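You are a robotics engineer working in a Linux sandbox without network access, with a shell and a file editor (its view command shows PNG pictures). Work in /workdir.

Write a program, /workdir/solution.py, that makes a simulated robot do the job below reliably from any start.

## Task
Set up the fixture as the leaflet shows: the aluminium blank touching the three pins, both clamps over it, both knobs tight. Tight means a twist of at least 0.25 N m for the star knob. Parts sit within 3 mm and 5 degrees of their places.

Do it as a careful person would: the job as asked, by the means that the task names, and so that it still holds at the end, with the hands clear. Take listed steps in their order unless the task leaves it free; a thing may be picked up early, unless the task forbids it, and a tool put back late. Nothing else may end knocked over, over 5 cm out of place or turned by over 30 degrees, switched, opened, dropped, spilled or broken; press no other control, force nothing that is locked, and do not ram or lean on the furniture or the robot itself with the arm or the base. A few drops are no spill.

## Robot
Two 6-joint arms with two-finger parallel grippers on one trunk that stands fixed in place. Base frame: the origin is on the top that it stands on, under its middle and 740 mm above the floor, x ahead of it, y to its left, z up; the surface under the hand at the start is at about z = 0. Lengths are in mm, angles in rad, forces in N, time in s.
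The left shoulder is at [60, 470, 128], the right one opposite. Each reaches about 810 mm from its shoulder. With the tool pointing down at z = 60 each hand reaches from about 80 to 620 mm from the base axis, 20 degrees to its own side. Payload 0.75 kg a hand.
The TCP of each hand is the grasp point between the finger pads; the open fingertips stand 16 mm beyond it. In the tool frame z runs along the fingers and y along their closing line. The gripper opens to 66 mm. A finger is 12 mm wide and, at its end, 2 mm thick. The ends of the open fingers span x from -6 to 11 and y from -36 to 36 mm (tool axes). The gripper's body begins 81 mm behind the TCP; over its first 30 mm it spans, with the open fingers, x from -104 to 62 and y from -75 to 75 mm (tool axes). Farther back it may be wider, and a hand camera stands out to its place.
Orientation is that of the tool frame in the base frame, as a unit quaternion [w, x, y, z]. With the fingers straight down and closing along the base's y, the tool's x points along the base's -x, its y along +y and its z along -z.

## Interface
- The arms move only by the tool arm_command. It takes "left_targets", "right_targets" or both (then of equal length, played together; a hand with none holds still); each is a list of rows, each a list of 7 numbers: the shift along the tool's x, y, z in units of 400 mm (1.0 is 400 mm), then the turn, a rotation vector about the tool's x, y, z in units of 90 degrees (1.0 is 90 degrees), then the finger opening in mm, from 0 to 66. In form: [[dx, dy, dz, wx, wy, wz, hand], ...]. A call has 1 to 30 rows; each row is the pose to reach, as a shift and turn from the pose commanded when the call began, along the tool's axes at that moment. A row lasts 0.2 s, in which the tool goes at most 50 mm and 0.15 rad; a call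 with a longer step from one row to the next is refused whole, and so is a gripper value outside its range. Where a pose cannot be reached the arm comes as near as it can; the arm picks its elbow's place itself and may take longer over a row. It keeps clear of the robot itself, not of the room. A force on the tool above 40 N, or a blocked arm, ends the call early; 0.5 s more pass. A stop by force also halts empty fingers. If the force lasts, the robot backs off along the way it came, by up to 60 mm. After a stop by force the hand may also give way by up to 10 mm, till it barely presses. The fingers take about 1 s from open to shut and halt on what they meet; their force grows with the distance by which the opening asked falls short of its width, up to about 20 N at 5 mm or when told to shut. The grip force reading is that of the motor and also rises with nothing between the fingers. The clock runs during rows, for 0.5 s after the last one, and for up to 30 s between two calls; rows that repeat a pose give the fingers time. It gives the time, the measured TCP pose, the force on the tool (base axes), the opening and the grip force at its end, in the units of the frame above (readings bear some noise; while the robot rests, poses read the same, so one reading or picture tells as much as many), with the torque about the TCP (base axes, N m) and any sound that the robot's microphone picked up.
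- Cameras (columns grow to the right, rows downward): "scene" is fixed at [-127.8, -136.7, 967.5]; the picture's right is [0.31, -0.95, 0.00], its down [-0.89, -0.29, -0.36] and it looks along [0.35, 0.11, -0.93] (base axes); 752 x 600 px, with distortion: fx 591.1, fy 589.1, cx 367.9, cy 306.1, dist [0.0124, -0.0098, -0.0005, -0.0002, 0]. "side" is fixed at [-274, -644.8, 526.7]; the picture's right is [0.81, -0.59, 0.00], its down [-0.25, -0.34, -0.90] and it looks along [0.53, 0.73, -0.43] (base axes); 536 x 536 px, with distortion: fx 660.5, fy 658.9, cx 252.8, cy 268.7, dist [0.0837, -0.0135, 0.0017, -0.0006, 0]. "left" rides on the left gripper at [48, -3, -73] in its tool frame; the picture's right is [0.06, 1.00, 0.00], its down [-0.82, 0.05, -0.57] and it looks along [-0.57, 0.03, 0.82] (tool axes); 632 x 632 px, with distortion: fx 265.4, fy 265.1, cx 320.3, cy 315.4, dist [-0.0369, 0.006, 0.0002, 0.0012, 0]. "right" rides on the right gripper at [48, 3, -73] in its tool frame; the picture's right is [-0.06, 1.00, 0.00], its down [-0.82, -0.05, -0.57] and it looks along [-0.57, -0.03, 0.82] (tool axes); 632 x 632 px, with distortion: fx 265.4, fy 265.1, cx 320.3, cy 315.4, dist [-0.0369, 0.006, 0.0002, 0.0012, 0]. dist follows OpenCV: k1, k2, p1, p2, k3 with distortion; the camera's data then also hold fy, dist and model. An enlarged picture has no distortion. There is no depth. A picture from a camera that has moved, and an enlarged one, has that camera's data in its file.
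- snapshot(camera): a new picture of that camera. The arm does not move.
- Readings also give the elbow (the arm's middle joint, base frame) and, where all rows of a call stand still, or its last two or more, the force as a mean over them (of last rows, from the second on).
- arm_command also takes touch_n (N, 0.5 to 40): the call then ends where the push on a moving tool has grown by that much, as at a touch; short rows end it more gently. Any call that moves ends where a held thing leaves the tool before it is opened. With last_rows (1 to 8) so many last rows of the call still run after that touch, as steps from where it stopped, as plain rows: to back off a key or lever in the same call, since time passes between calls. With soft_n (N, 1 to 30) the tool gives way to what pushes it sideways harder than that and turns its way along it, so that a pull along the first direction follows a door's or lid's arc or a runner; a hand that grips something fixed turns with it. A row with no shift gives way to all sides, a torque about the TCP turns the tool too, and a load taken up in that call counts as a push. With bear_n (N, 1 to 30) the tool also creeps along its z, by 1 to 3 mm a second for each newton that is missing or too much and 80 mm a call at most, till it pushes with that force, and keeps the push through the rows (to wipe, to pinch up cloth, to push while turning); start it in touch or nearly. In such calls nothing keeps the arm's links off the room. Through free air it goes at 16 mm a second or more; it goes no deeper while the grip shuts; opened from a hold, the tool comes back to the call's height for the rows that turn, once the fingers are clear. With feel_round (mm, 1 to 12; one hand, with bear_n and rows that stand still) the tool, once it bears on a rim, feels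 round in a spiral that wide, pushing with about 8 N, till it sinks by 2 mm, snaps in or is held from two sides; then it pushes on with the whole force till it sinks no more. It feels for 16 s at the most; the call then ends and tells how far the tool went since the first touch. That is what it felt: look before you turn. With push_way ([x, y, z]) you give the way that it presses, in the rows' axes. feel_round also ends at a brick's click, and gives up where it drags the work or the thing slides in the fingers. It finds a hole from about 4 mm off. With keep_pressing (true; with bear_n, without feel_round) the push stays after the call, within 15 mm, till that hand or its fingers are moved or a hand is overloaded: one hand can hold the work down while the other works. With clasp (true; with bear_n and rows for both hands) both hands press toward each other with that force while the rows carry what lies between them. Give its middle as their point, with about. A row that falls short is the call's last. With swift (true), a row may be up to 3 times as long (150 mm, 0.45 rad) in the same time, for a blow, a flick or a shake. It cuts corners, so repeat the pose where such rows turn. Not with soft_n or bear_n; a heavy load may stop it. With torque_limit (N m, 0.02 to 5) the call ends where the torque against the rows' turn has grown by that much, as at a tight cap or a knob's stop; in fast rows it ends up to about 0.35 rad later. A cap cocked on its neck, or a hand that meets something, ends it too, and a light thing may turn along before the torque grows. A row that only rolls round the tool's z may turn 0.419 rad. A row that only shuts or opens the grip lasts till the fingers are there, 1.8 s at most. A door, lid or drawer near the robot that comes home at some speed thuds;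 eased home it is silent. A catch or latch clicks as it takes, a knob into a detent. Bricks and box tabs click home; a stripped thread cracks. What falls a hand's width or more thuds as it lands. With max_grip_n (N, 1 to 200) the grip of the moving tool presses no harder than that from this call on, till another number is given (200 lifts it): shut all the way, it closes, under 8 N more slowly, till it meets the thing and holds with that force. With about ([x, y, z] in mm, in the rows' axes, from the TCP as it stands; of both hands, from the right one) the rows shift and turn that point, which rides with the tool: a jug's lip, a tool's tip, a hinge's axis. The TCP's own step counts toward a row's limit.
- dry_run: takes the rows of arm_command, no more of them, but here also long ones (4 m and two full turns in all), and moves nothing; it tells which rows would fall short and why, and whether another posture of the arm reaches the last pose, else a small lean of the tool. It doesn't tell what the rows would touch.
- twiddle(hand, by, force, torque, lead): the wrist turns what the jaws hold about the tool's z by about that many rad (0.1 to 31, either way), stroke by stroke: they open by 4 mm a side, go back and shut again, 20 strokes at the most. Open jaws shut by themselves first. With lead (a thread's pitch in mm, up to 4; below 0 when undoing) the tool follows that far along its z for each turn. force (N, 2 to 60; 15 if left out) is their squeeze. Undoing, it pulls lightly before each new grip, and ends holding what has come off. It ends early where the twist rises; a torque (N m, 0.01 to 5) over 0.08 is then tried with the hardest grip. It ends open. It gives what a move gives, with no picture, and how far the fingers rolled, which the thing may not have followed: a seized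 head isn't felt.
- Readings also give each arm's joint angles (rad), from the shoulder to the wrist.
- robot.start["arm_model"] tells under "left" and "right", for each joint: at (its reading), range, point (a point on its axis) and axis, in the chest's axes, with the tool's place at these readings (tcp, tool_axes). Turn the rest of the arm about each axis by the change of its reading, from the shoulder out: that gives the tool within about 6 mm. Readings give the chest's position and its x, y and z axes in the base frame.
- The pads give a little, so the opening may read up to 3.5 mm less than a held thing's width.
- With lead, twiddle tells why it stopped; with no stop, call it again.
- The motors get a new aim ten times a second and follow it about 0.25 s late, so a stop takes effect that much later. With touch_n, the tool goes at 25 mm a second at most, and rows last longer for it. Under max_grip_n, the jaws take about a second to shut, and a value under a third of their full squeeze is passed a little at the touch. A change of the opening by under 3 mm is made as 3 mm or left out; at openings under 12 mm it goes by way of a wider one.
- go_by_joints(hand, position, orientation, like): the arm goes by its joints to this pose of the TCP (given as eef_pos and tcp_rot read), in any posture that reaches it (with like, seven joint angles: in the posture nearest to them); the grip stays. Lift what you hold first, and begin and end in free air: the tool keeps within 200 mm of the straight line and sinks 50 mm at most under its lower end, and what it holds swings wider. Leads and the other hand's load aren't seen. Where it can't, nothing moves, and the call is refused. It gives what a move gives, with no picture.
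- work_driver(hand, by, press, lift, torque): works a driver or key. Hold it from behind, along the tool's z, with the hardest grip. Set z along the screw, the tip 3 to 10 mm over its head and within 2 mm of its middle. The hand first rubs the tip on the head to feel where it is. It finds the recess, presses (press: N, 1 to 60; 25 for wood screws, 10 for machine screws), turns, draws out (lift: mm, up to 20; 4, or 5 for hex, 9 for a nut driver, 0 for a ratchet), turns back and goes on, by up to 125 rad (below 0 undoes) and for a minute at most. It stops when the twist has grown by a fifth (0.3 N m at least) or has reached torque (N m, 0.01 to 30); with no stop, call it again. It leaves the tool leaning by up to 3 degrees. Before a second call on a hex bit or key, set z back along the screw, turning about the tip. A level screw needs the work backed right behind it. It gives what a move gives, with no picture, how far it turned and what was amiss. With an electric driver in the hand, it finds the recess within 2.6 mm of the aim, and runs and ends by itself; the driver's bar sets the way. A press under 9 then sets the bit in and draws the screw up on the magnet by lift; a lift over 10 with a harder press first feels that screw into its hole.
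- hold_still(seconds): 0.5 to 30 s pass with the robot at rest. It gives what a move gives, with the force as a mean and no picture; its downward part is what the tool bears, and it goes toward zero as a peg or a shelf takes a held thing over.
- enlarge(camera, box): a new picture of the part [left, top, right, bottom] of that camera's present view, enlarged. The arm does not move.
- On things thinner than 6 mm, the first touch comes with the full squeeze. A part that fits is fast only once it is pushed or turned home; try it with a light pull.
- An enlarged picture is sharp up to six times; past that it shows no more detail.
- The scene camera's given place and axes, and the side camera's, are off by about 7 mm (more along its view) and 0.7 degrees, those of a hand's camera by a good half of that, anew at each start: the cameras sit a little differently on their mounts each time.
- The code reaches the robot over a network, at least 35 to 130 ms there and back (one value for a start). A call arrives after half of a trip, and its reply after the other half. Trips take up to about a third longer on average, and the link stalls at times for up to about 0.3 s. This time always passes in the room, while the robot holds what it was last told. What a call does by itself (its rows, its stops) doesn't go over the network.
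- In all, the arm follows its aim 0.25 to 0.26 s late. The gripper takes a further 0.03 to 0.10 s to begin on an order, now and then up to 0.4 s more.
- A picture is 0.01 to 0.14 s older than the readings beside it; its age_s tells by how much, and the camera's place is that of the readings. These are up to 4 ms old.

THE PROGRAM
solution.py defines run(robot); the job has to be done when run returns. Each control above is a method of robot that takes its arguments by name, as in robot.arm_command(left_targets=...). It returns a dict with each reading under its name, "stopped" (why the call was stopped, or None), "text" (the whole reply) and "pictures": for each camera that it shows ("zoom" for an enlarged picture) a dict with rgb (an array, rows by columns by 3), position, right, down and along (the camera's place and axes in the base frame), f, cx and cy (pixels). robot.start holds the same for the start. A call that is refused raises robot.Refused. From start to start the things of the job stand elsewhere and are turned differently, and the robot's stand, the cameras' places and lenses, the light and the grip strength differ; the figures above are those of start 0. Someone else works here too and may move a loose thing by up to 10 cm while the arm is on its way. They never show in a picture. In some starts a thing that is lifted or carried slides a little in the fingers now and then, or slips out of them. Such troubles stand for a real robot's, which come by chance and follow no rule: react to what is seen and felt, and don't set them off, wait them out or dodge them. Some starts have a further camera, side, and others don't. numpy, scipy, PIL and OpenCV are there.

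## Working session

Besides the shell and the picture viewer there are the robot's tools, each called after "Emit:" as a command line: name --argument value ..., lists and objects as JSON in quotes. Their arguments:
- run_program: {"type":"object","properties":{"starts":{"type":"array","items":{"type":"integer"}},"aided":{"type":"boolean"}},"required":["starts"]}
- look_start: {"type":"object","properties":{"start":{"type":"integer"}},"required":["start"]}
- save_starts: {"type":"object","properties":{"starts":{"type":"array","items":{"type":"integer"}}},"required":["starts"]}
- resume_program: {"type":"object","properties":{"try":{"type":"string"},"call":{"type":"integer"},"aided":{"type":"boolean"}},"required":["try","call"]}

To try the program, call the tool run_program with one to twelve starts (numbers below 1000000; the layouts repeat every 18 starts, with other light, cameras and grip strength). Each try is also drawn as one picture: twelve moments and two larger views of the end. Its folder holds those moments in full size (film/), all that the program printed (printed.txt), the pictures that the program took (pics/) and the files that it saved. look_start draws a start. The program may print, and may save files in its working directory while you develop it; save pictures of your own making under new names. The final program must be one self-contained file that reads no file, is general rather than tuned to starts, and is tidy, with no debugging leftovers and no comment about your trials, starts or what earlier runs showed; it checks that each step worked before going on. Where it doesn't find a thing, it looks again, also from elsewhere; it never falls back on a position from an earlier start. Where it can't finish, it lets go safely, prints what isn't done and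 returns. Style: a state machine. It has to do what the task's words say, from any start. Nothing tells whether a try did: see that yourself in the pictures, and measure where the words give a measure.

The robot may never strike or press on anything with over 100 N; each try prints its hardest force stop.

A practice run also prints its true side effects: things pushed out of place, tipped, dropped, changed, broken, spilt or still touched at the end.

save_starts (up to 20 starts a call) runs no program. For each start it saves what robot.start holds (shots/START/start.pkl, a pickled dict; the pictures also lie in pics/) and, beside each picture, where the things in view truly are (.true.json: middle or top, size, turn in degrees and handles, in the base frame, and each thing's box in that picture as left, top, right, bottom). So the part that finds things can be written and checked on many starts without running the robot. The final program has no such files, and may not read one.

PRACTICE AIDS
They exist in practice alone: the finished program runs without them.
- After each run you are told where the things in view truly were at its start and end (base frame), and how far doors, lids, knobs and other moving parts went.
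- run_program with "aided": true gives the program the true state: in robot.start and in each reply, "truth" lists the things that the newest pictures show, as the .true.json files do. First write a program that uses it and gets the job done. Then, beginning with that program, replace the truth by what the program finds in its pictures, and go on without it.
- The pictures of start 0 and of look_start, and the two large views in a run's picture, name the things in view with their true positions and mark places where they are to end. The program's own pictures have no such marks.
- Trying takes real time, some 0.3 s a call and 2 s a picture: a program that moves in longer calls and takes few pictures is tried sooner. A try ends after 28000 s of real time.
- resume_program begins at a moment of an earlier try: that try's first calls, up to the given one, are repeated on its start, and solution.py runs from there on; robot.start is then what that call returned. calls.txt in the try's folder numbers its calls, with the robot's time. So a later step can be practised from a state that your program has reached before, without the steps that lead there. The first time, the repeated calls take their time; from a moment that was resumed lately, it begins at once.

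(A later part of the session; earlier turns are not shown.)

View /workdir/tmp/g.png

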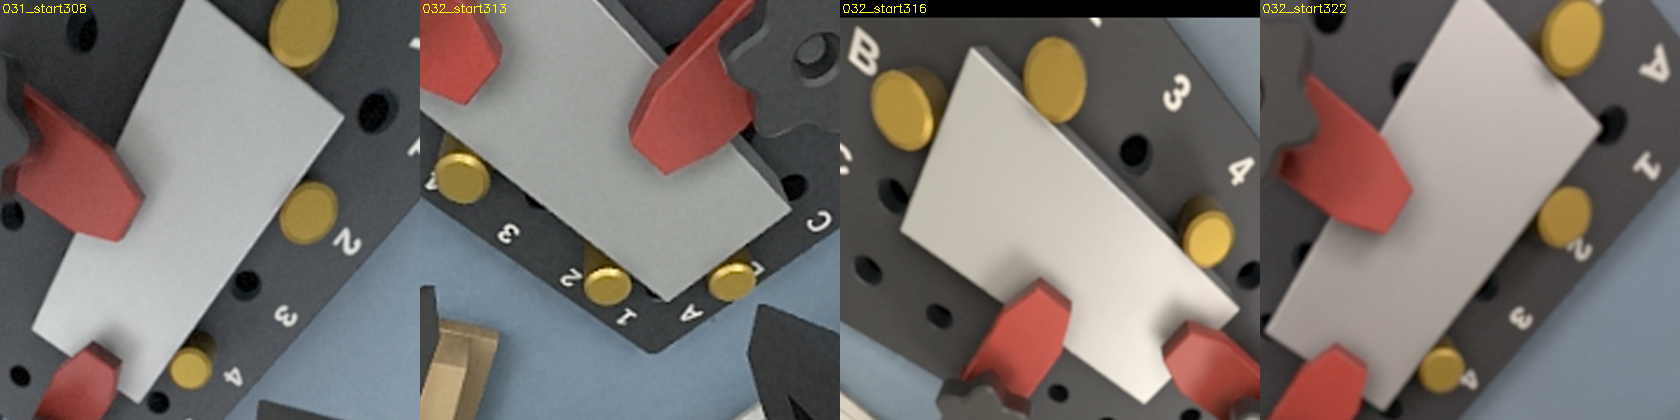

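```bash
cd /workdir && grep -n -E 'SEAT blank|VERIFY blank|seated blank' runs/032_start316/out.txt | cut -c1-150; awk '/== SEAT blank/{p=1} /== LOCATE clamp on D3/{p=0} p' runs/032_start316/out.txt | cut -c1-170 | tail -14; awk '/== GRASP blank/{p=1} /== SEAT blank/{p=0} p' runs/032_start320/out.txt | cut -c1-150 | head -14
```

```text
137:[243] == SEAT blank against the pins left t=386
147:[279] == VERIFY blank against the pins left t=435
149:[280]  seated blank against the pins 0.99 share 1.00 [-0.5  0.4 -0.5 -0.1 -0.  -0.2] z 9.5 True
355:[631]  seated blank against the pins 0.99 share 0.99 [-0.6  0.8  0.1 -0.3 -0.2 -0.3] z 10.1 False
[243] == SEAT blank against the pins left t=386
[244]  route [[404, 214, 43], [393, 159, 43], [383, 104, 59], [372, 50, 61], [361, -5, 107], [351, -60, 83]]
[246]  load 0.99 [ 0.1  0.  -0.1 -0.1  0.1  0. ] vs plan [ 0.   0.  -0.9 -0.2 -0.2 -0.2] w 51.6
[246]  plate 0.92 180 [ 0.   0.9  0.3  0.1 -0.2  0. ]
[248]  settle 2 [-0.2  0.1  0.5]
[249]  load 0.99 [-0.  0.  0.  0. -0. -0.] vs plan [-0.   0.  -0.9 -0.1 -0.2 -0.2] w 51.6
[249]  plate 0.84 179 [ 0.1  1.1  0.2 -0.   0.1 -0. ]
[254]  settle 5 [-0.5  0.2 -0.6]
[258]  press 4 [-0.4  1.2 -4.7] strain 0.0 F [  8.2 -14.8  -3.7]
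[270]  press 12 [-0.2  0.1 -0.4] strain 4.8 F [-6.8 12.1 -2.6]
[279] == VERIFY blank against the pins left t=435
[280]  plate 0.94 340 [ 0.5 -0.3  0.2  0.  -0.   0.1]
[280]  seated blank against the pins 0.99 share 1.00 [-0.5  0.4 -0.5 -0.1 -0.  -0.2] z 9.5 True
[280] == NEXT blank against the pins left t=435
[203] == GRASP blank against the pins left t=326
[204]  plan left direct w 52 o 66.0 c 0 tilt 1 at [107.2 228.7  25.4] q [ 1.4 -0.1  2.5 -0.   0.8  0.2] effort 0.3
[207]  parts blank [('upright', 107, 232, 20, 0.99, 0.0)]
[207]  settle 0 [ 0.1 -0.4 -0.1]
[218]  press 11 [ 0.2 -0.4 -0.6] strain 0.0 F [ 0.8 -1.7  3. ]
[218]  settle 0 [ 0.2 -0.4  0.4]
[219] !! Trouble the fingers did not close on the part
[219] == RECOVER blank against the pins left t=347
[221] == NEXT blank against the pins left t=351
[221] == LOCATE blank against the pins left t=351
[225]  parts blank [('upright', 89, 149, 20, 0.98, 0.0)]
[225] == GRASP blank against the pins left t=355
[226]  plan left direct w 52 o 66.0 c 0 tilt 0 at [ 89.3 144.8  25.8] q [ 1.5  0.1  2.2 -0.   0.9  0.1] effort 0.1
[229]  parts blank [('upright', 90, 148, 20, 0.99, 0.0)]
```

```bash
cd /workdir && ls src dev tmp | head -100 && wc -l src/*.py && cat tmp/gap.py
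```

```text
dev:
base.py
base2.py
brief.py
build.sh
cases.py
dbg.py
drops.py
e1.py
e2.py
e3.py
e4.py
ed.py
exp_base.py
joints.py
judge.py
kin.py
knobdrop.py
layouts.py
offline.py
plot.py
rec.py
replay.py
resume.sh
trace.py
v0.py

src:
00_head.py
10_geometry.py
20_things.py
30_view.py
40_arm.py
50_plate.py
52_parts.py
55_rig.py
60_terrain.py
65_plan.py
70_job.py

tmp:
a.png
a.txt
alt.py
alt2.py
an1.py
an2.py
an3.py
an4.py
b.png
b.txt
blank.txt
c.png
c1.py
c2.py
c3.py
c4.py
c5.py
cal.pkl
calls.py
clamp.txt
clean.py
cmdq.py
col.py
det.py
dims.py
g.jpg
g.png
g1.png
g2.png
g_clamp.png
g_knob.png
g_pin.png
gap.py
grid.py
h.png
k1.py
k2.py
k3.py
k4.py
knob.txt
lib.py
loads.pkl
loads.py
m.png
m0.png
m1.png
m2.png
mkset.py
mont.py
new.py
o1.txt
off
off_lib.py
osc.py
p1.py
p2.py
p25.py
p26.py
p3.py
   13 src/00_head.py
  164 src/10_geometry.py
  192 src/20_things.py
  158 src/30_view.py
  234 src/40_arm.py
   75 src/50_plate.py
  173 src/52_parts.py
   73 src/55_rig.py
   74 src/60_terrain.py
  247 src/65_plan.py
  488 src/70_job.py
 1891 total
exec(open('/workdir/dev/cases.py').read())
rows=[];ims=[]
for run in sorted(glob.glob('runs/03[12]_start*')):
    run=run.split('/')[1]; L,C,V=data(run)
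    call=[i for i in range(len(L)) if L[i][0]=='snapshot'][-1]
    J,s,v=at(run,call); seen={st.name:J.sight_seated(s,st,J.done[st]) for st in STEPS[:4]}
    B=seen['blank against the pins']; g=[]
    for n in PIN_HOLES:
        p=np.abs(carry(inverse(B),hole(n)+10*Z)); g.append(p[0]-62 if n=='B1' else p[1]-34)
    rows.append(g)
    if run[-3:] in ('316','313','322','308'):
        ims.append(crop(s.view(),[],run,size=420,around=carry(J.rig.plate,[-30,20,20]),half=65))
    print(run[-3:],np.round(g,1),end=' | ')
print(); print('mean',np.mean(rows,0),'max',np.max(rows,0)); sheet(ims,4)
```

```bash
cd /workdir && cat src/70_job.py
```

```text
# ---------------------------------------------------------------- the state machine

SURVEYS = ([(300, 170, 280), (430, 250, 280), (150, 250, 280)],
           [(370, 350, 240), (390, 90, 240), (270, 90, 240), (170, 150, 240), (230, 320, 240)])
TIGHT, ENOUGH = 0.42, 0.3                           # N m: the twist aimed at, and the least that is accepted
MOST_TROUBLES, MOST_GRASPS, MOST_SURVEYS = 14, 18, 4        # for each step


class State(enum.Enum):
    SURVEY = "look the table over"
    CALIBRATE = "calibrate the arms on the plate"
    NEXT = "turn to the next step"
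    LOCATE = "take a close look at a part"
    GRASP = "pick the part up"
    RELAY = "put it down where it is easier to take"
    SEAT = "put it in its place"
    VERIFY = "see whether it sits well"
    TIGHTEN = "screw the knob down"
    RECOVER = "get back to a safe state"
    CHECK = "look the whole fixture over"
    GIVE_UP = "let go"
    DONE = "done"


class Job:
    """Each state is a method of its name that returns the next state, or raises Trouble."""

    def __init__(self, robot):
        self.robot, self.arms = robot, [Arm(robot, side) for side in ("left", "right")]
        self.rig, self.terrain = Rig(self.arms), Terrain(self.arms)
        self.planner = Planner(self.arms, self.rig, self.terrain)
        self.arm, self.step, self.calibrated = self.arms[0], None, set()
        self.done = {}                              # the finished steps, with their parts' poses on the plate
        self.shots, self.hints = [], {}             # the last survey, and where it suggests parts of each kind
        self.snags = []                             # the places where a part could not be taken since then
        self.find = self.plan = None                # the part to take, and how
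        self.held = None                            # its pose in the tool frame, while it is held
        self.left_at = None                         # its pose on the plate, once it has been let go there
        self.tight, self.shunned, self.trouble = False, [], None
        self.troubles = self.grasps = self.surveys = 0

    def run(self):
        state = State.SURVEY
        while state is not State.DONE:
            try:
                state = getattr(self, state.name.lower())()
            except (Trouble, self.robot.Refused, np.linalg.LinAlgError, cv2.error) as trouble:
                self.trouble, self.troubles = trouble, self.troubles + 1
                state = (State.DONE if state is State.GIVE_UP
                         else State.RECOVER if self.troubles <= MOST_TROUBLES else State.GIVE_UP)
        for step in STEPS:
            if step not in self.done:
                print(f"Not done: {step.name}" + (f" ({self.trouble})" if step is self.step else ""))

    # ------------------------------------------------------------ states

    def survey(self):
        if self.surveys == MOST_SURVEYS:
            self.trouble = Trouble("the plate or the part was not found")
            return State.GIVE_UP
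        stops, self.surveys = SURVEYS[self.surveys % 2], self.surveys + 1
        self.shots, self.hints, self.snags = [], {}, []
        for arm in sorted(self.arms, key=lambda arm: arm is not self.arm):
            self.arm = arm
            arm.grip(OPEN)
            for stop in [pose((x, arm.sign * y, z), down(0)) for x, y, z in stops] + [arm.parking]:
                self.travel(stop) if self.calibrated else arm.go(stop)
                self.shots.append(Shot(arm))
                if arm not in self.calibrated:
                    self.rig.see_fingers(arm, self.shots[-1].picture)
                self.sight_plate(self.shots[-1])
        if self.rig.plate is None:
            return State.SURVEY
        self.map_survey()
        return State.CALIBRATE

    def calibrate(self):
        for arm in self.arms[::-1]:
            if arm not in self.calibrated:
                self.use(arm)
                for distance, roll in ((140, 0), (100, 1.4), (100, -1.4)):
                    if self.sight_plate(self.look_at(self.rig.plate[:3, 3], distance, roll)) is not None:
                        self.calibrated.add(arm)
                if arm not in self.calibrated:
                    return State.SURVEY
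                self.map_survey()
        return State.NEXT

    def next(self):
        step = next((step for step in STEPS if step not in self.done), None)
        if step is not self.step:
            self.step, self.left_at, self.tight, self.shunned = step, None, False, []
            self.troubles = self.grasps = self.surveys = 0
        return State.CHECK if step is None else State.LOCATE

    def locate(self):
        kind, hints = self.step.kind, self.hints_of(self.step.kind)
        if not hints:
            return State.SURVEY
        place = hints.pop(0)
        self.use(min(self.arms, key=lambda arm: stretch(arm, place[:2]) + (arm is not self.arm)))
        self.arm.grip(OPEN)
        shot = self.look_at(place, 115, np.clip(self.arm.q[5], -1.5, 1.5))
        finds = self.loose_parts(shot, kind, place, 170)
        plain = [find for find in finds if find.score > PLAIN]
        if not plain:
            hints[:0] = [find.place for find in finds[:1] if find.score > 0.45 and length(find.place - place) > 30]
            return State.LOCATE
        self.find = min(plain, key=lambda find: length(find.place - place))
        hints[:] = [hint for hint in hints if length(hint - self.find.place) > 40]
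        self.terrain.see(shot.view(), self.fixture() + [(kind.body, self.find.pose)], self.find.place)
        return State.GRASP

    def grasp(self):
        kind, self.grasps = self.step.kind, self.grasps + 1
        if self.grasps > MOST_GRASPS:
            return State.GIVE_UP
        self.terrain.build(self.fixture())
        self.plan = plan = self.planner.grasp(self.step, self.find, self.shunned)
        if plan is None:
            raise Trouble("there is no way to take the part to its place")
        arm, grip = plan.arm, plan.grip
        self.use(arm)
        arm.grip(plan.opening)
        self.shunned.append(plan)
        for _ in range(3):
            self.travel(self.hover(plan.goal, carry(plan.part, kind.body.corners)))
            finds = self.loose_parts(Shot(arm), kind, self.find.place, 45)
            if not finds or finds[0].score < PLAIN - 0.1:
                raise Trouble("the part is not where it was")
            self.find, before = finds[0], plan.goal
            plan.follow(self.find)
            change = step_between(before, plan.goal)
            if length(change[3:]) > 15 * DEG or length(change[:3]) > 25 or abs(change[2]) > 8:
                return State.GRASP
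            if length(change[:2]) < 4:
                break
        above = up(plan.goal, (arm.tool - plan.goal)[2, 3])
        arm.settle(above, within=1.2)
        if arm.press(up(plan.goal, 1), lag=4) > 3.5:
            raise Trouble("the fingers came down on something")
        if arm.force[2] > 7:
            arm.ease()
        else:
            arm.settle(plan.goal, within=0.9)
        arm.grip(0)
        if not grip.fits(arm.width):
            raise Trouble("the fingers did not close on the part")
        self.held = moved(grip.held, step_between(grip.held, inverse(arm.tool) @ plan.part) * [1, 0, 1, 0, 1, 0])
        arm.go(up(arm.tool, 20), pace=CAREFUL)
        self.sight_load(Shot(arm))
        self.find = None
        if not plan.direct:
            return State.RELAY
        self.shunned.remove(plan)
        return State.SEAT

    def relay(self):
        arm, plan, kind = self.arm, self.plan, self.step.kind
        for _ in range(4):
            goals = (self.planner.put_down(self.step, plan, held, plan.stances) for held in (self.held, plan.grip.held))
            goal = next((goal for goal in goals if goal is not None), None)
            if goal is None:
                raise Trouble("there is no room to put the part down")
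            self.travel(up(self.resting(goal), 25))
            shot, middle = Shot(arm), carry(goal @ self.held, kind.middle)
            self.sight_load(shot)
            self.terrain.see(shot.view([(kind.body, shot.tool @ self.held)], 3), self.fixture(), middle)
            self.terrain.build(self.fixture())
            if (self.terrain.space[cells(middle)] > kind.radius
                    and self.planner.effort(arm, up(goal, 5), plan.grip.release) < math.inf):
                break
        arm.settle(up(self.resting(goal), 10), within=0.8)
        arm.press(up(goal, -8), lag=4)
        self.let_go()
        self.hints_of(kind).insert(0, middle)
        return State.LOCATE

    def seat(self):
        arm, step = self.arm, self.step
        seats = self.planner.seats(arm, step, self.plan.grip, self.held)
        seat = next((seat for _, seat in seats[:4] if arm.reaches(self.rig.plate @ seat @ inverse(self.held))), None)
        if seat is None:
            return State.RELAY
        near = shifted(seat, [3, -3, 0]) if step.kind is BLANK else seat
        self.travel(up(self.rig.plate @ near @ inverse(self.held), step.entry + HOVER))
        goal, tip = self.sight_seat(near)
        if length((goal - arm.tool)[:2, 3]) > 12:
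            return State.SEAT
        arm.settle(up(goal, step.entry + 8), tip, 1.0)
        for aside in (0, 0, X, -X, Y, -Y):
            goal, tip = self.sight_seat(near)
            goal = shifted(goal, aside)
            arm.settle(up(goal, step.entry + 3), tip)
            depth = -0.5 if step.kind is BLANK else 3
            if arm.press(up(goal, step.entry - 5), tip) < 2 and arm.press(up(goal, -depth), tip) < depth + 3:
                break
            arm.ease()
            arm.go(up(arm.tool, (goal - arm.tool)[2, 3] + step.entry + 7), pace=SLOW)
        else:
            raise Trouble("the part does not go into its place")
        if step.kind is BLANK:
            self.slide_home(shifted(goal, self.rig.plate[:3, :3] @ (seat - near)[:3, 3]))
        self.left_at = seat
        self.let_go()
        return State.VERIFY

    def verify(self):
        step, seat = self.step, self.left_at
        seen = self.sight_seated(Shot(self.arm), step, seat)
        if seen is None:
            seen = self.sight_seated(self.look_at(carry(self.rig.plate, seat[:3, 3]), 100, 0), step, seat)
        if seen is not None and step.kind is KNOB:
            self.left_at = level(*seat[:2, 3], np.clip(seen[2, 3], CLAMP_HEIGHT, THREAD_START), yaw_of(seen))
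            if not self.tight:
                return State.TIGHTEN
            if seen[2, 3] > CLAMP_HEIGHT + 4.5:
                self.tight = False
                raise Trouble("the knob is stiff but not down")
        if seen is not None and (step.kind is KNOB or step.sits_well(seat, seen, min(0.2 * self.grasps, 1))):
            self.done[step] = seat
            self.terrain.build(self.fixture())
            return State.NEXT
        self.left_at, self.tight = None, False
        self.hints_of(step.kind).insert(0, carry(self.rig.plate, seat[:3, 3]))
        if seen is None:
            raise Trouble("the part is not in its place")
        self.find = Find(step.kind, "upright", self.rig.plate @ seen, PLATE_HEIGHT, 1.0)
        return State.GRASP

    def tighten(self):
        sixth, on_knob = math.pi / 3, self.rig.plate @ self.left_at @ inverse(SCREWING.held)
        rolls = {arm: self.planner.free_rolls(arm, on_knob) for arm in self.arms}
        arm = max(self.arms, key=lambda arm: (min(np.ptp(rolls[arm]), 3 * sixth), arm is self.arm))
        low, high = rolls[arm]
        if high - low < 1.5 * sixth:
            raise Trouble("there is no room to turn the knob")
        self.use(arm)
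        arm.grip(SCREWING.opening)
        self.travel(up(arm.chain.rolled(on_knob, low + sixth / 2), 45))
        friction, turned, stiff = 0.1, 0.0, False
        while not self.tight:
            if turned > 65:
                raise Trouble("the knob turns without getting tight")
            roll = arm.chain.backward(self.screwing_pose(self.rig.plate))[0][5]
            back = int(roll > high - 0.9) if stiff else math.floor((roll - low) / sixth)
            self.take_knob(roll - back * sixth)
            start = arm.q[5]
            if stiff:
                self.tight, stiff = self.wrench(friction, min(high, start + 0.9)), False
            else:
                try:
                    arm.roll(high - start, torque_limit=0.3)
                    friction = float(np.clip(arm.twist, 0.08, 0.2))
                except Stopped:
                    stiff = True
            angle = arm.q[5] - start
            drop = min(angle / (2 * math.pi) * THREAD_LEAD, self.left_at[2, 3] - CLAMP_HEIGHT)
            self.left_at, turned = self.left_at @ level(0, 0, -drop, -angle), turned + max(angle, 2)
            arm.grip(SCREWING.opening)
        self.left_at[2, 3] = CLAMP_HEIGHT
        arm.go(up(arm.tool, 45), pace=CAREFUL)
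        return State.VERIFY

    def recover(self):
        arm = self.arm
        if self.held is not None:
            arm.grip(0)
            if arm.width > EMPTY:
                arm.go(up(arm.tool, np.clip(120 - arm.tool[2, 3], 0, 30)), pace=CAREFUL)
                return State.RELAY
        if self.held is not None or self.find is not None:
            place = arm.tool[:3, 3] * [1, 1, 0] if self.held is not None else self.find.place
            self.hints_of(self.step.kind).insert(0, place)
            self.snags += [place] * (self.held is None)
        self.held = self.find = None
        arm.grip(min(max(arm.width + 12, arm.opening), OPEN))
        arm.go(self.planner.at_height(arm, arm.tool, max(arm.tool[2, 3], 100)), pace=CAREFUL)
        if len(self.calibrated) < len(self.arms):
            return State.SURVEY
        return State.NEXT if self.left_at is None else State.VERIFY

    def check(self):
        doubts = list(STEPS)
        for roll in (0, 1.5, -1.5):
            shot = self.look_at(self.rig.plate[:3, 3], 120, roll)
            doubts = [step for step in doubts if (seen := self.sight_seated(shot, step, self.done[step])) is None
                      or not step.sits_well(self.done[step], seen, 1.2)]
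            if not doubts:
                break
        for step in doubts:
            print(f"In doubt: {step.name}")
        self.travel(self.arm.parking)
        return State.DONE

    def give_up(self):
        arm = self.arm
        if self.held is not None:
            arm.press(up(arm.tool, -arm.tool[2, 3]), lag=4)
            self.let_go()
        arm.grip(OPEN)
        self.travel(arm.parking)
        return State.DONE

    # ------------------------------------------------------------ moves

    def use(self, arm):
        """Makes this the working arm, and parks the other."""
        if arm is not self.arm:
            self.travel(self.arm.parking)
            self.arm = arm

    def travel(self, goal):
        arm, loaded = self.arm, self.held is not None
        load = carry(self.held, self.step.kind.body.frame(6)) if loaded else np.zeros((0, 3))
        for _ in range(3):
            miss = step_between(arm.tool, goal)
            if length(miss[:3]) < 6 and length(miss[3:]) < 3 * DEG:
                return
            arm.go(*self.planner.route(arm, goal, load), pace=CARRYING if loaded else FAST)
        if length((goal - arm.tool)[:3, 3]) > 20:
            raise Trouble("the arm does not get there")

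    def hover(self, goal, corners):
        """The goal, raised till the fingertips clear the part with these corners and any clutter."""
        return up(goal, max(corners[:, 2].max(), CLUTTER_HEIGHT) + 13 - lowest(goal, self.arm.opening))

    def resting(self, goal):
        """The goal, at the height at which the load touches the table."""
        return up(goal, -carry(goal @ self.held, self.step.kind.body.corners)[:, 2].min())

    def let_go(self):
        arm, self.held = self.arm, None
        arm.ease()
        arm.grip(self.plan.grip.release)
        arm.go(up(arm.tool, 50), pace=CAREFUL)

    def slide_home(self, home):
        """Slides the blank against the two pins and then against the third, and leans on them lightly."""
        self.arm.ease()
        for x, y in ((3, 0), (0, 1), (-2, 2), (-2, 2), (-2, 2), (-1, 1)):
            self.arm.go(shifted(home, self.rig.plate[:3, :3] @ [x, y, 0.5]), pace=SLOW)

    def screwing_pose(self, plate):
        """The tool's pose on the knob, with the roll that is nearest to its present one."""
        poses = [plate @ self.left_at @ spin @ inverse(SCREWING.held) for spin in KNOB.spins]
        return min(poses, key=lambda T: abs(self.arm.chain.backward(T)[0][5] - self.arm.q[5]))

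    def take_knob(self, roll):
        """Turns the open hand to that roll, centres it on the knob and shuts it."""
        arm = self.arm
        if abs(roll - arm.q[5]) > 0.2:
            arm.roll(roll - arm.q[5])
        plate = self.sight_plate(Shot(arm), [(KNOB.body, self.rig.plate @ self.left_at)])
        goal = self.screwing_pose(self.rig.plate if plate is None else plate)
        if (arm.tool - goal)[2, 3] > 10:
            arm.settle(up(goal, 20), within=1.2)
        arm.settle(goal, within=0.9)
        arm.grip(0)
        if not SCREWING.fits(arm.width):
            raise Trouble("the fingers did not close on the knob's flats")

    def wrench(self, friction, limit):
        """Turns the knob on in short steps, till it is tight or pries the fingers apart. Tells if it is tight."""
        arm, width, most = self.arm, self.arm.width, 0.0
        while arm.q[5] < limit and most < TIGHT and arm.width < width + 1.2:
            arm.roll(0.07)
            most = max(most, arm.twist - friction)
        return most > ENOUGH

    # ------------------------------------------------------------ looks

    def fixture(self, plate=None, without=None):
        """The solids of the plate and of what is on it."""
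        plate = self.rig.plate if plate is None else plate
        return [(PLATE.body, plate), (STUD_RODS, plate)] + [
            (step.kind.body, plate @ seat) for step, seat in self.done.items() if step is not without]

    def map_survey(self):
        self.terrain.clutter[:] = True
        for shot in self.shots:
            self.terrain.see(shot.view(), self.fixture())
        self.terrain.build(self.fixture())

    def look_at(self, place, distance, roll):
        goal = self.planner.viewpoint(self.arm, place, distance, roll)
        if goal is None:
            raise Trouble("there is nowhere to look from")
        self.travel(goal)
        return Shot(self.arm)

    def loose_parts(self, shot, kind, near=None, within=math.inf):
        """The parts of that kind in the shot, other than those in place and those in the leaflets' pictures."""
        def wanted(place):
            return (((place[:2] > WORK_AREA[0]) & (place[:2] < WORK_AREA[1])).all()
                    and self.terrain.height(place) < 70 and (near is None or length((place - near)[:2]) < within))

        covers = [(solid, T) for solid, T in self.fixture()[2:] if solid is not BLANK.body]
        search = functools.partial(find_parts, kind=kind, floor=self.planner.floor, wanted=wanted, former=self.find)
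        finds = search(shot.view(self.fixture() if kind is KNOB else covers, 2.0))
        if near is not None and all(find.score < PLAIN for find in finds):
            view = shot.view(covers, 2.0)
            finds += search(view, split=True)
            finds += knob_on_plate(view, self.rig.plate, wanted) if kind is KNOB else []
        for find in finds:
            find.score -= 0.05 * sum(length(find.place - snag) < 25 for snag in self.snags)
        return sorted(finds, key=lambda find: -find.score)

    def hints_of(self, kind):
        """The places that are still to be tried for such a part, the likeliest first and the plate last."""
        if kind not in self.hints:
            self.hints[kind] = []
            finds = [find for shot in self.shots for find in self.loose_parts(shot, kind)]
            for find in sorted(finds, key=lambda find: -find.score):
                if find.score > 0.4 and all(length(find.place - hint) > 35 for hint in self.hints[kind]):
                    self.hints[kind].append(find.place)
            self.hints[kind].append(self.rig.plate[:3, 3].copy())
        return self.hints[kind]

    def sight_plate(self, shot, covers=()):
        """Where the shot, which has to be the newest, shows the plate; None if it does not."""
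        def fitted(guess):
            view = shot.view([*covers, *self.fixture(guess)[1:]])
            return fit(view, PLATE, guess, spread(5, 5, 2, 2), (5, 3, 1.5, 0.8, 0.5))

        tracked = fitted(self.rig.plate) if shot.arm in self.calibrated else None
        sightings = [] if tracked is None else [tracked]
        if tracked is None or tracked.score < 0.7:
            guess = find_plate(shot.view(covers))
            sightings += [] if guess is None else [fitted(guess)]
            sightings += [fitted(seen.pose @ pose(PITCH * way)) for seen in sightings for way in (X, -X, Y, -Y)]
        seen = max(sightings, key=lambda sighting: sighting.score, default=None)
        if seen is None or seen.count < 80 or seen.score < (0.5 if seen is tracked else 0.75):
            return None
        from_tool = inverse(shot.tool) @ seen.pose
        self.rig.see_plate(shot.arm, seen)
        return shot.tool @ from_tool

    def sight_load(self, shot):
        """Finds how the part lies in the fingers, where it may have slid. Tells whether that could be seen."""
        kind, view = self.step.kind, shot.view()
        if shot.width < EMPTY:
            raise Trouble("the part has slipped out")
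        view.camera = shot.arm.mount
        pivot, sigma = carry(inverse(self.held), PINCH), np.r_[3, 1, 3, kind.wobble]
        seen = fit(view, kind, self.held, sigma, pivot=pivot)
        if seen.score < 0.65:
            leans = (0,) if kind is PIN else (-20, 0, 20)
            starts = [pose(PINCH + [x, 0, z], turn(Y * lean * DEG)) @ pose(-PINCH) @ self.held
                      for x, z, lean in itertools.product((-5, 0, 5), (0, 5), leans)]
            seen = max([seen] + [fit(view, kind, T, sigma, pivot=pivot) for T in starts],
                       key=lambda other: (1 + other.score) * overlap(view, kind, other.pose) + 0.25 * (other is seen))
        if seen.score < 0.35:
            return False
        self.held = seen.pose
        return True

    def sight_seat(self, seat):
        """The tool pose that takes the held part to the seat, and the part's tip in the tool frame."""
        shot = Shot(self.arm)
        if not self.sight_load(shot):
            raise Trouble("the part is not seen in the fingers")
        plate = self.sight_plate(shot, [(self.step.kind.body, shot.tool @ self.held)])
        goal = (self.rig.plate if plate is None else plate) @ seat @ inverse(self.held)
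        return goal, carry(self.held, self.step.tip)

    def sight_seated(self, shot, step, seat):
        """The pose on the plate of the part that should be at the seat; None if it is not seen there."""
        kind = step.kind
        plate = self.sight_plate(shot, [(kind.body, self.rig.plate @ seat)])
        plate = self.rig.plate if plate is None else plate
        higher = [(solid, T) for solid, T in self.fixture(plate, step)[2:]
                  if carry(T, solid.corners)[:, 2].max() > carry(plate @ seat, kind.body.corners)[:, 2].max() + 2]
        view = shot.view(higher)
        if kind is KNOB:
            starts = [plate @ level(*seat[:2, 3], z, yaw_of(seat) + yaw * DEG)
                      for z in (CLAMP_HEIGHT, THREAD_START) for yaw in (0, 20, 40)]
            seen = max((fit(view, kind, T, spread(0.5, 3, 1, 8), pivot=kind.middle) for T in starts),
                       key=Sighting.matched)
            there = coloured_share(view, kind, seen.pose, is_red) < 0.15
        else:
            seen = fit(view, kind, plate @ seat, spread(3, 3, 1, 4), (5, 3, 1.5, 0.8, 0.5), pivot=kind.middle)
            there = coloured_share(view, kind, seen.pose, kind.shade) > 0.35 and seen.score > 0.3
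        return inverse(plate) @ seen.pose if there else None


def run(robot):
    Job(robot).run()
```

```bash
cd /workdir && cat src/40_arm.py && cat src/20_things.py | sed -n 100,192p
```

```text
# ---------------------------------------------------------------- the arms

JOINTS = [0, 1, 3, 4, 5, 6]                         # the readings that belong to a real joint
PLAY = np.array([3.3, 2.8, 2.0, 1.5, 0.8, 3.0]) / 1000      # most of what friction keeps an unloaded joint back
STILL = np.array([0.7, 0.5, 0.7, 2.0, 1.0, 4.0]) / 1000     # smaller turns are left out
SAG = 3.8e-5                                        # how far a joint gives, for each mm of its lever to the wrist
FAST, CARRYING, CAREFUL, SLOW = 40.0, 16.0, 12.0, 2.5       # paces, in mm a row


class Trouble(Exception):
    """Something did not go as planned."""


class Stopped(Trouble):
    """A move was cut short."""


class Chain:
    """The kinematics of an arm. `offsets` are the calibrated errors of its joint readings."""

    def __init__(self, start, side):
        model = start["arm_model"][side]
        chest = pose(start["chest position"], np.array(start["chest axes"]).T)
        self.zero, self.limits = np.array(model["at"])[JOINTS], np.array(model["range"])[JOINTS]
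        self.points = carry(chest, np.array(model["point"])[JOINTS])
        self.axes = unit(np.array(model["axis"])[JOINTS] @ chest[:3, :3].T)
        self.home = chest @ pose(model["tcp"], Rotation.from_matrix(np.array(model["tool_axes"]).T).as_matrix())
        self.shoulder, elbow, self.wrist = self.points[[1, 2, 4]]
        self.upper, self.fore = elbow - self.shoulder, self.wrist - elbow
        for k, outward in ((3, self.fore), (5, self.home[:3, 2])):      # both arms are to roll the same way round
            if self.axes[k] @ outward < 0:
                self.axes[k], self.zero[k], self.limits[k] = -self.axes[k], -self.zero[k], -self.limits[k, ::-1]
        self.offsets = np.zeros(6)

    def links(self, q):
        """How each link has moved from where the model has it."""
        frames = [np.eye(4)]
        for point, axis, angle in zip(self.points, self.axes, q + self.offsets - self.zero):
            rotation = turn(axis * angle)
            frames.append(frames[-1] @ pose(point - rotation @ point, rotation))
        return frames[1:]

    def forward(self, q):
        return self.links(q)[-1] @ self.home

    def twists(self, q, point):
        """The step that each joint's turn gives to a pose at that point, as columns."""
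        links = self.links(q)
        axes = np.array([T[:3, :3] @ axis for T, axis in zip(links, self.axes)])
        points = np.array([carry(T, p) for T, p in zip(links, self.points)])
        return np.c_[np.cross(axes, point - points), axes].T

    def backward(self, T):
        """The joint angles for a tool pose, elbow up, and the mm of reach that are to spare."""
        change = T @ inverse(self.home)
        out = carry(change, self.wrist) - self.shoulder
        upper, fore, axes = length(self.upper), length(self.fore), self.axes
        bend = math.acos(np.clip((out @ out - upper ** 2 - fore ** 2) / (2 * upper * fore), -1, 0.999))
        angles = np.zeros(6)
        angles[0] = angle_about(axes[0], self.upper + self.fore, out)
        angles[2] = bend - angle_about(axes[2], self.upper, self.fore)
        base, elbow = turn(axes[0] * angles[0]), turn(axes[2] * angles[2])
        angles[1] = angle_about(axes[1], self.upper + elbow @ self.fore, base.T @ out)
        rest = (base @ turn(axes[1] * angles[1]) @ elbow).T @ change[:3, :3]
        angles[4] = angle_between(axes[3], rest @ axes[5]) - angle_between(axes[3], axes[5])
        pitch = turn(axes[4] * angles[4])
        angles[3] = angle_about(axes[3], pitch @ axes[5], rest @ axes[5])
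        angles[5] = angle_about(axes[5], axes[4], (turn(axes[3] * angles[3]) @ pitch).T @ rest @ axes[4])
        return wrap(angles + self.zero - self.offsets), upper + fore - length(out)

    def rolled(self, T, roll):
        """The tool pose with the last joint at that angle."""
        return T @ level(0, 0, 0, roll - self.backward(T)[0][5])

    def room(self, q):
        """The least angle that any joint is from its stop."""
        return min((q - self.limits[:, 0]).min(), (self.limits[:, 1] - q).min())

    def outward(self, T):
        """The level way from the shoulder to the wrist, with the tool at T."""
        return (carry(T @ inverse(self.home), self.wrist) - self.shoulder) * [1, 1, 0]

    def path(self, q, goals, pace):
        """Joint angles that take the TCP along straight lines from where q has it through the goals."""
        path = [q]
        for goal in goals:
            q = path[-1]
            start, end = self.forward(q), self.backward(goal)[0]
            shift = goal[:3, 3] - start[:3, 3]
            count = math.ceil(max(length(shift) / pace, np.abs(end - q).max() / min(0.11, pace / 50), 1))
            for share in np.arange(1, count + 1) / count:
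                between = q + share * (end - q)
                step = self.backward(pose(start[:3, 3] + share * shift, self.forward(between)[:3, :3]))[0]
                path.append(between + wrap(step - between))
        return path[1:]


class Arm:
    """An arm with its gripper and camera. `slack` is the side of its play at which each joint stands."""

    def __init__(self, robot, side):
        self.robot, self.side, self.chain = robot, side, Chain(robot.start, side)
        self.slack, self.opening, self.strain = np.zeros(6), OPEN, 0.0
        self.read(robot.start)
        self.mount = inverse(self.tool) @ stated_camera(robot.start["pictures"][side])
        self.sign = np.sign(self.chain.shoulder[1])
        self.parking = pose(self.chain.shoulder * [1, 1, 0] + [220, 0, 280], down(0))

    def read(self, reply):
        w, x, y, z = reply[self.side + "_tcp_rot"]
        read = pose(reply[self.side + "_eef_pos"], Rotation.from_quat([x, y, z, w]).as_matrix())
        self.q = self.chain.backward(read)[0] + self.chain.offsets
        self.width, self.force = reply[self.side + "_grip_width"], np.array(reply[self.side + "_force"])
        self.twist = reply[self.side + "_moment"][2]

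    @property
    def tool(self):
        return self.chain.forward(self.q)

    def go(self, *goals, pace=FAST):
        """Moves along straight lines through the goals."""
        self.follow(self.chain.path(self.q, goals, pace))

    def aim(self, goal, tip):
        """The goal for a tip that rides with the tool, with a turn too small to matter left out."""
        if length(step_between(self.tool, goal)[3:]) > 0.7 * DEG:
            return goal
        return shifted(self.tool, carry(goal, tip) - carry(self.tool, tip))

    def settle(self, goal, tip=PINCH, within=0.5):
        """Creeps up on the goal until the tip is there, to a finer measure sideways than in height."""
        for slack in within * np.array([1, 1, 1, 1.2, 1.4, 1.6, 1.8, 2.0]):
            miss = step_between(self.tool, self.aim(goal, tip))
            if length(miss[:2]) < slack and abs(miss[2]) < 2.5 * slack and length(miss[3:]) < 2 * slack * DEG:
                break
            self.go(self.aim(goal, tip), pace=CAREFUL)

    def press(self, goal, tip=PINCH, lag=6.0):
        """Lowers the tip to the goal in short steps, till it is there or bears on something.

        The arm gives like a spring, so it bears the harder the more it lags. Returns the height that is left.
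        """
        def left():
            return (carry(self.tool, tip) - carry(goal, tip))[2]

        self.strain = 0.0
        for _ in range(40):
            before, push = left(), self.force[2] - 2.5
            if before < 0.5 or self.strain > lag + (4 if push > 2 else 10) or (self.strain >= lag and push > 0.8 * lag):
                break
            step = min(4.0, max(before, 1.5), max(lag + 1 - self.strain, 1.5))
            self.go(self.aim(up(goal, before - step), tip), pace=SLOW)
            self.strain = max(0.0, self.strain + step - 1.25 * (before - left()))
        return left()

    def ease(self):
        """Takes back most of the lag that `press` has left, without moving."""
        if self.strain > 2:
            self.send([self.q] + [self.chain.backward(up(self.tool, self.strain - 1))[0]] * 2)
        self.strain = 0.0

    def roll(self, angle, pace=0.4, **options):
        """Turns the last joint alone."""
        way = math.copysign(1, angle)
        angle += (way - self.slack[5]) * PLAY[5]
        self.slack[5] = way
        shares = np.linspace(0, 1, math.ceil(abs(angle) / pace) + 1)
        self.send([self.q + np.eye(6)[5] * angle * share for share in [*shares, 1]], **options)

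    def follow(self, path):
        """Runs through joint angles, with each command ahead of its joint by the sag and the play."""
        way = np.where(np.abs(np.array(path) - self.q).max(0) > STILL, self.slack, 0)
        reached, commands = self.q, [self.command(self.q, self.slack)]
        for q in path:
            moving = np.abs(q - reached) > STILL
            way, reached = np.where(moving, np.sign(q - reached), way), np.where(moving, q, reached)
            command = self.command(reached, way)
            step = step_between(self.chain.forward(commands[-1]), self.chain.forward(command))
            count = math.ceil(max(length(step[:3]) / 47, length(step[3:]) / 0.14, 1))
            commands += list(np.linspace(commands[-1], command, count + 1)[1:])
        commands += [commands[-1]] * 2
        self.slack = way
        for first in range(0, len(commands) - 1, 30):
            self.send(commands[first:first + 31])

    def command(self, q, slack):
        sag = SAG * self.chain.twists(q, carry(self.chain.links(q)[3], self.chain.wrist))[2]
        return q + sag + slack * (PLAY + 0.28 * np.abs(sag))

    def rows(self, commands):
        """The rows that lead from the first of these joint angles through the others."""
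        poses = [self.chain.forward(q - self.chain.offsets) for q in commands]
        rows, last = [], np.zeros(3)
        for step in (inverse(poses[0]) @ T for T in poses[1:]):
            vector = turn_vector(step[:3, :3])
            last = min(vector, vector - 2 * math.pi * unit(vector), key=lambda other: length(other - last))
            rows.append(np.r_[step[:3, 3] / 400, last / (90 * DEG), self.opening].tolist())
        return {self.side + "_targets": rows}

    def send(self, commands, **options):
        reply = self.robot.arm_command(**self.rows(commands), **options)
        self.read(reply)
        if reply["stopped"]:
            self.slack, self.strain = np.zeros(6), 0.0
            raise Stopped(reply["stopped"])

    def reaches(self, goal):
        """Whether the robot itself agrees that the tool can come down to the goal, once the other arm is parked."""
        over, there = (self.chain.backward(T)[0] for T in (up(goal, 30), goal))
        text = self.robot.dry_run(**self.rows([*np.linspace(self.q, over, 7), there]))["text"]
        return "fall short" not in text or "the other arm" in text

    def grip(self, opening):
        self.opening = float(opening)
        self.send([self.q] * 4)


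class Shot:
    """A hand camera's picture with the readings it was taken at, so that it follows later calibration."""

    def __init__(self, arm):
        self.arm, self.q, self.width = arm, arm.q, arm.width
        self.picture = arm.robot.snapshot(camera=arm.side)["pictures"][arm.side]

    @property
    def tool(self):
        return self.arm.chain.forward(self.q)

    def view(self, covers=(), margin=0.8):
        """The view, with the fingers and the given solids hidden."""
        view = View(self.picture, self.tool @ self.arm.mount)
        for solid, T in [(fingers(self.width), self.tool), *covers]:
            view.hide(solid, T, margin)
        return view


def is_silver(light, warm, green):
    return (light > -0.15) & (warm > 0.13) & (warm < 0.5) & (abs(green) < 0.15)


def is_red(light, warm, green):
    return (green < -0.35) & (warm > 0.45)


def is_grey(light, warm, green):
    return (light < 0.45) & (warm > 0.16) & (warm < 0.5) & (abs(green) < 0.17)


def is_table(light, warm, green):
    return (warm < 0.14) & (abs(green) < 0.14) & (1.5 * warm - light < 0.8)


PIN_HEAD = rod((8, SHANK), (8, 35.5), (6.5, 37))
PIN = Kind([rod((4, 0), (5, 1), (5, SHANK)), PIN_HEAD], [PIN_HEAD], GOLD, is_gold,
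           rims=[(PIN_HEAD[1], -GOLD)], symmetry=24, rests={"upright": (Z, 0), "side": (X, 1)},
           wobble=(0.25, 0.5, 0.25),
           holds=grips(27 * Z, Y, 16, seating=15) + grips(18 * Z, Y, 16, cost=2) + grips(33 * Z, Y, 16, cost=2)
           + grips(6 * Z, Y, 10, cost=4) + grips(18.5 * Z, Z, 37, cost=4))

BLANK = Kind([box(-54, 54, -26, 26, -10, 10)], [box(-54, 54, -26, 26, 9.7, 9.8)], (1, 0, 0), is_silver, symmetry=2,
             rests={"upright": (Z, 0)},
             holds=grips(5 * Z, Y, 52, seating=15) + [
                 grip for x in (-25, 25) for grip in grips(np.array([x, 0, 3]), Y, 52, cost=4)])

CLAMP_PARTS = [box(-24, -14, -12, 12, 0, 20),
               [strap(0.6, 20), strap(0, 20.6), strap(0, 31.4), strap(0.6, CLAMP_HEIGHT)]]
CLAMP = Kind(CLAMP_PARTS, CLAMP_PARTS, (1, -0.6, -0.4), is_red,
             rests={"upright": ((-20, 0, 59.4), 0), "level": (Z, 0.3), "heel": (X, 1),
                    "left": (Y, 2), "right": (-Y, 2), "back": (-Z, 2)},
             holds=grips(np.array([8, 0, 28]), Y, 24, seating=15) + grips(np.array([14, 0, 26]), Z, 12)
             + [grip for x in (-17, 26) for grip in grips(np.array([x, 0, 26]), Y, 24, cost=4)]
             + grips(np.array([-19, 0, 16]), Z, 32, cost=4))

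KNOB_STAR = [star(1, 10), star(0, 11), star(0, 21), star(1, KNOB_HEIGHT)]
KNOB = Kind([rod((10, 0), (10, 10)), KNOB_STAR], [KNOB_STAR], DARK, is_grey,
            rims=[(ring(4.5, 21), LIGHT), (ring(4.5, 1)[::-1], LIGHT)], symmetry=6, wobble=(1.5, 3, 8),
            rests={"upright": (Z, 0), "side": (Y, 1), "back": (-Z, 2),
                   "on one lobe": ((5, 0, 6), 1), "on two lobes": ((0, 5, 6), 1)},
            holds=grips(17 * Z, Y, 33, seating=0, cost=4, pinch=10 * Z) + grips(16 * Z, X, 38, seating=15, step=7.5))
SCREWING = next(grip for grip in KNOB.grips if grip.seats)

PLATE_SLAB = [slab(-PLATE_HEIGHT), slab(-0.8), slab(0) * [*(1 - 0.8 / PLATE_HALF), 1]]
PLATE = Kind([PLATE_SLAB], [PLATE_SLAB], DARK, rims=[(ring(5.2, -0.6, 16) + place, LIGHT) for place in HOLES])
STUD_RODS = Solid(*[[loop + hole(name) for loop in rod((4, 0), (4, STUD_HEIGHT))] for name in STUDS])


class Step:
    """A step of the leaflet. The seats are the part's poses on the plate that do equally well.

    The part's tip meets its mate `entry` mm over the seat. It sits well if it is down and none of its
    probes lies more than `slack` mm aside, beyond the play that it has towards its `stops`.
    """

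    def __init__(self, name, kind, seat, variants, entry, tip, probes, slack, stops=(0, 0)):
        self.name, self.kind, self.entry, self.slack = name, kind, entry, slack
        self.seats = [seat @ spin for spin in spins(variants)]
        self.tip, self.probes, self.stops = np.array(tip, float), np.array(probes, float), np.array(stops)

    def sits_well(self, seat, T, leeway=0.0):
        misses = carry(T, self.probes) - carry(seat, self.probes)
        aside = misses[:, :2] - self.stops * np.clip(misses[:, :2] * self.stops, 0, 2)
        return length(aside).max() < self.slack + leeway and -8 < misses[:, 2].mean() < 4 + leeway


STEPS = (
    [Step("pin in " + name, PIN, pose(hole(name) - SHANK * Z), 18, SHANK, (0, 0, 0), [25 * Z], 2.2)
     for name in PIN_HOLES]
    + [Step("blank against the pins", BLANK, BLANK_SEAT, 2, 24, (0, 0, -10), BLANK.shown.corners, 0.7, (-1, 1))]
    + [Step("clamp on " + name, CLAMP, level(*hole(name), yaw), 1, STUD_HEIGHT - 20, 20 * Z,
            [(-24, 0, CLAMP_HEIGHT), (46, 0, CLAMP_HEIGHT)], 2.5)
       for name, yaw in STUDS.items()]
    + [Step("knob tight on " + name, KNOB, pose(hole(name) + THREAD_START * Z), 12, STUD_HEIGHT - THREAD_START,
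            (0, 0, 0), [16 * Z], 2.5) for name in STUDS])

# A finger from its root to its tip, in the tool frame: z, least and most x, and how far its inner
# and its outer face stand out from the opening.
FINGER = np.array([[-70, -20, 20, 8.0, 26.0], [-52, -25, 26, 7.0, 25.5], [-45, -26, 29.5, 6.4, 25.5],
                   [-36, -21, 27, 5.5, 24.5], [-29, -18.2, 18.2, 4.8, 21.9], [16, -0.4, 9.4, -0.1, 1.3]])
# The rail, the camera, the bracket opposite to it, and the wrist.
GRIPPER = Solid(box(-40, 40, -75, 75, -111, -81), box(36, 62, -16, 16, -90, -62),
                box(-104, -35, -30, 30, -150, -81), box(-40, 40, -40, 40, -240, -111))


def fingers(opening):
    half = opening / 2
    return Solid([oblong(x0, x1, half + inner, half + outer, z) for z, x0, x1, inner, outer in FINGER],
                 [oblong(x0, x1, -half - outer, -half - inner, z) for z, x0, x1, inner, outer in FINGER])
```

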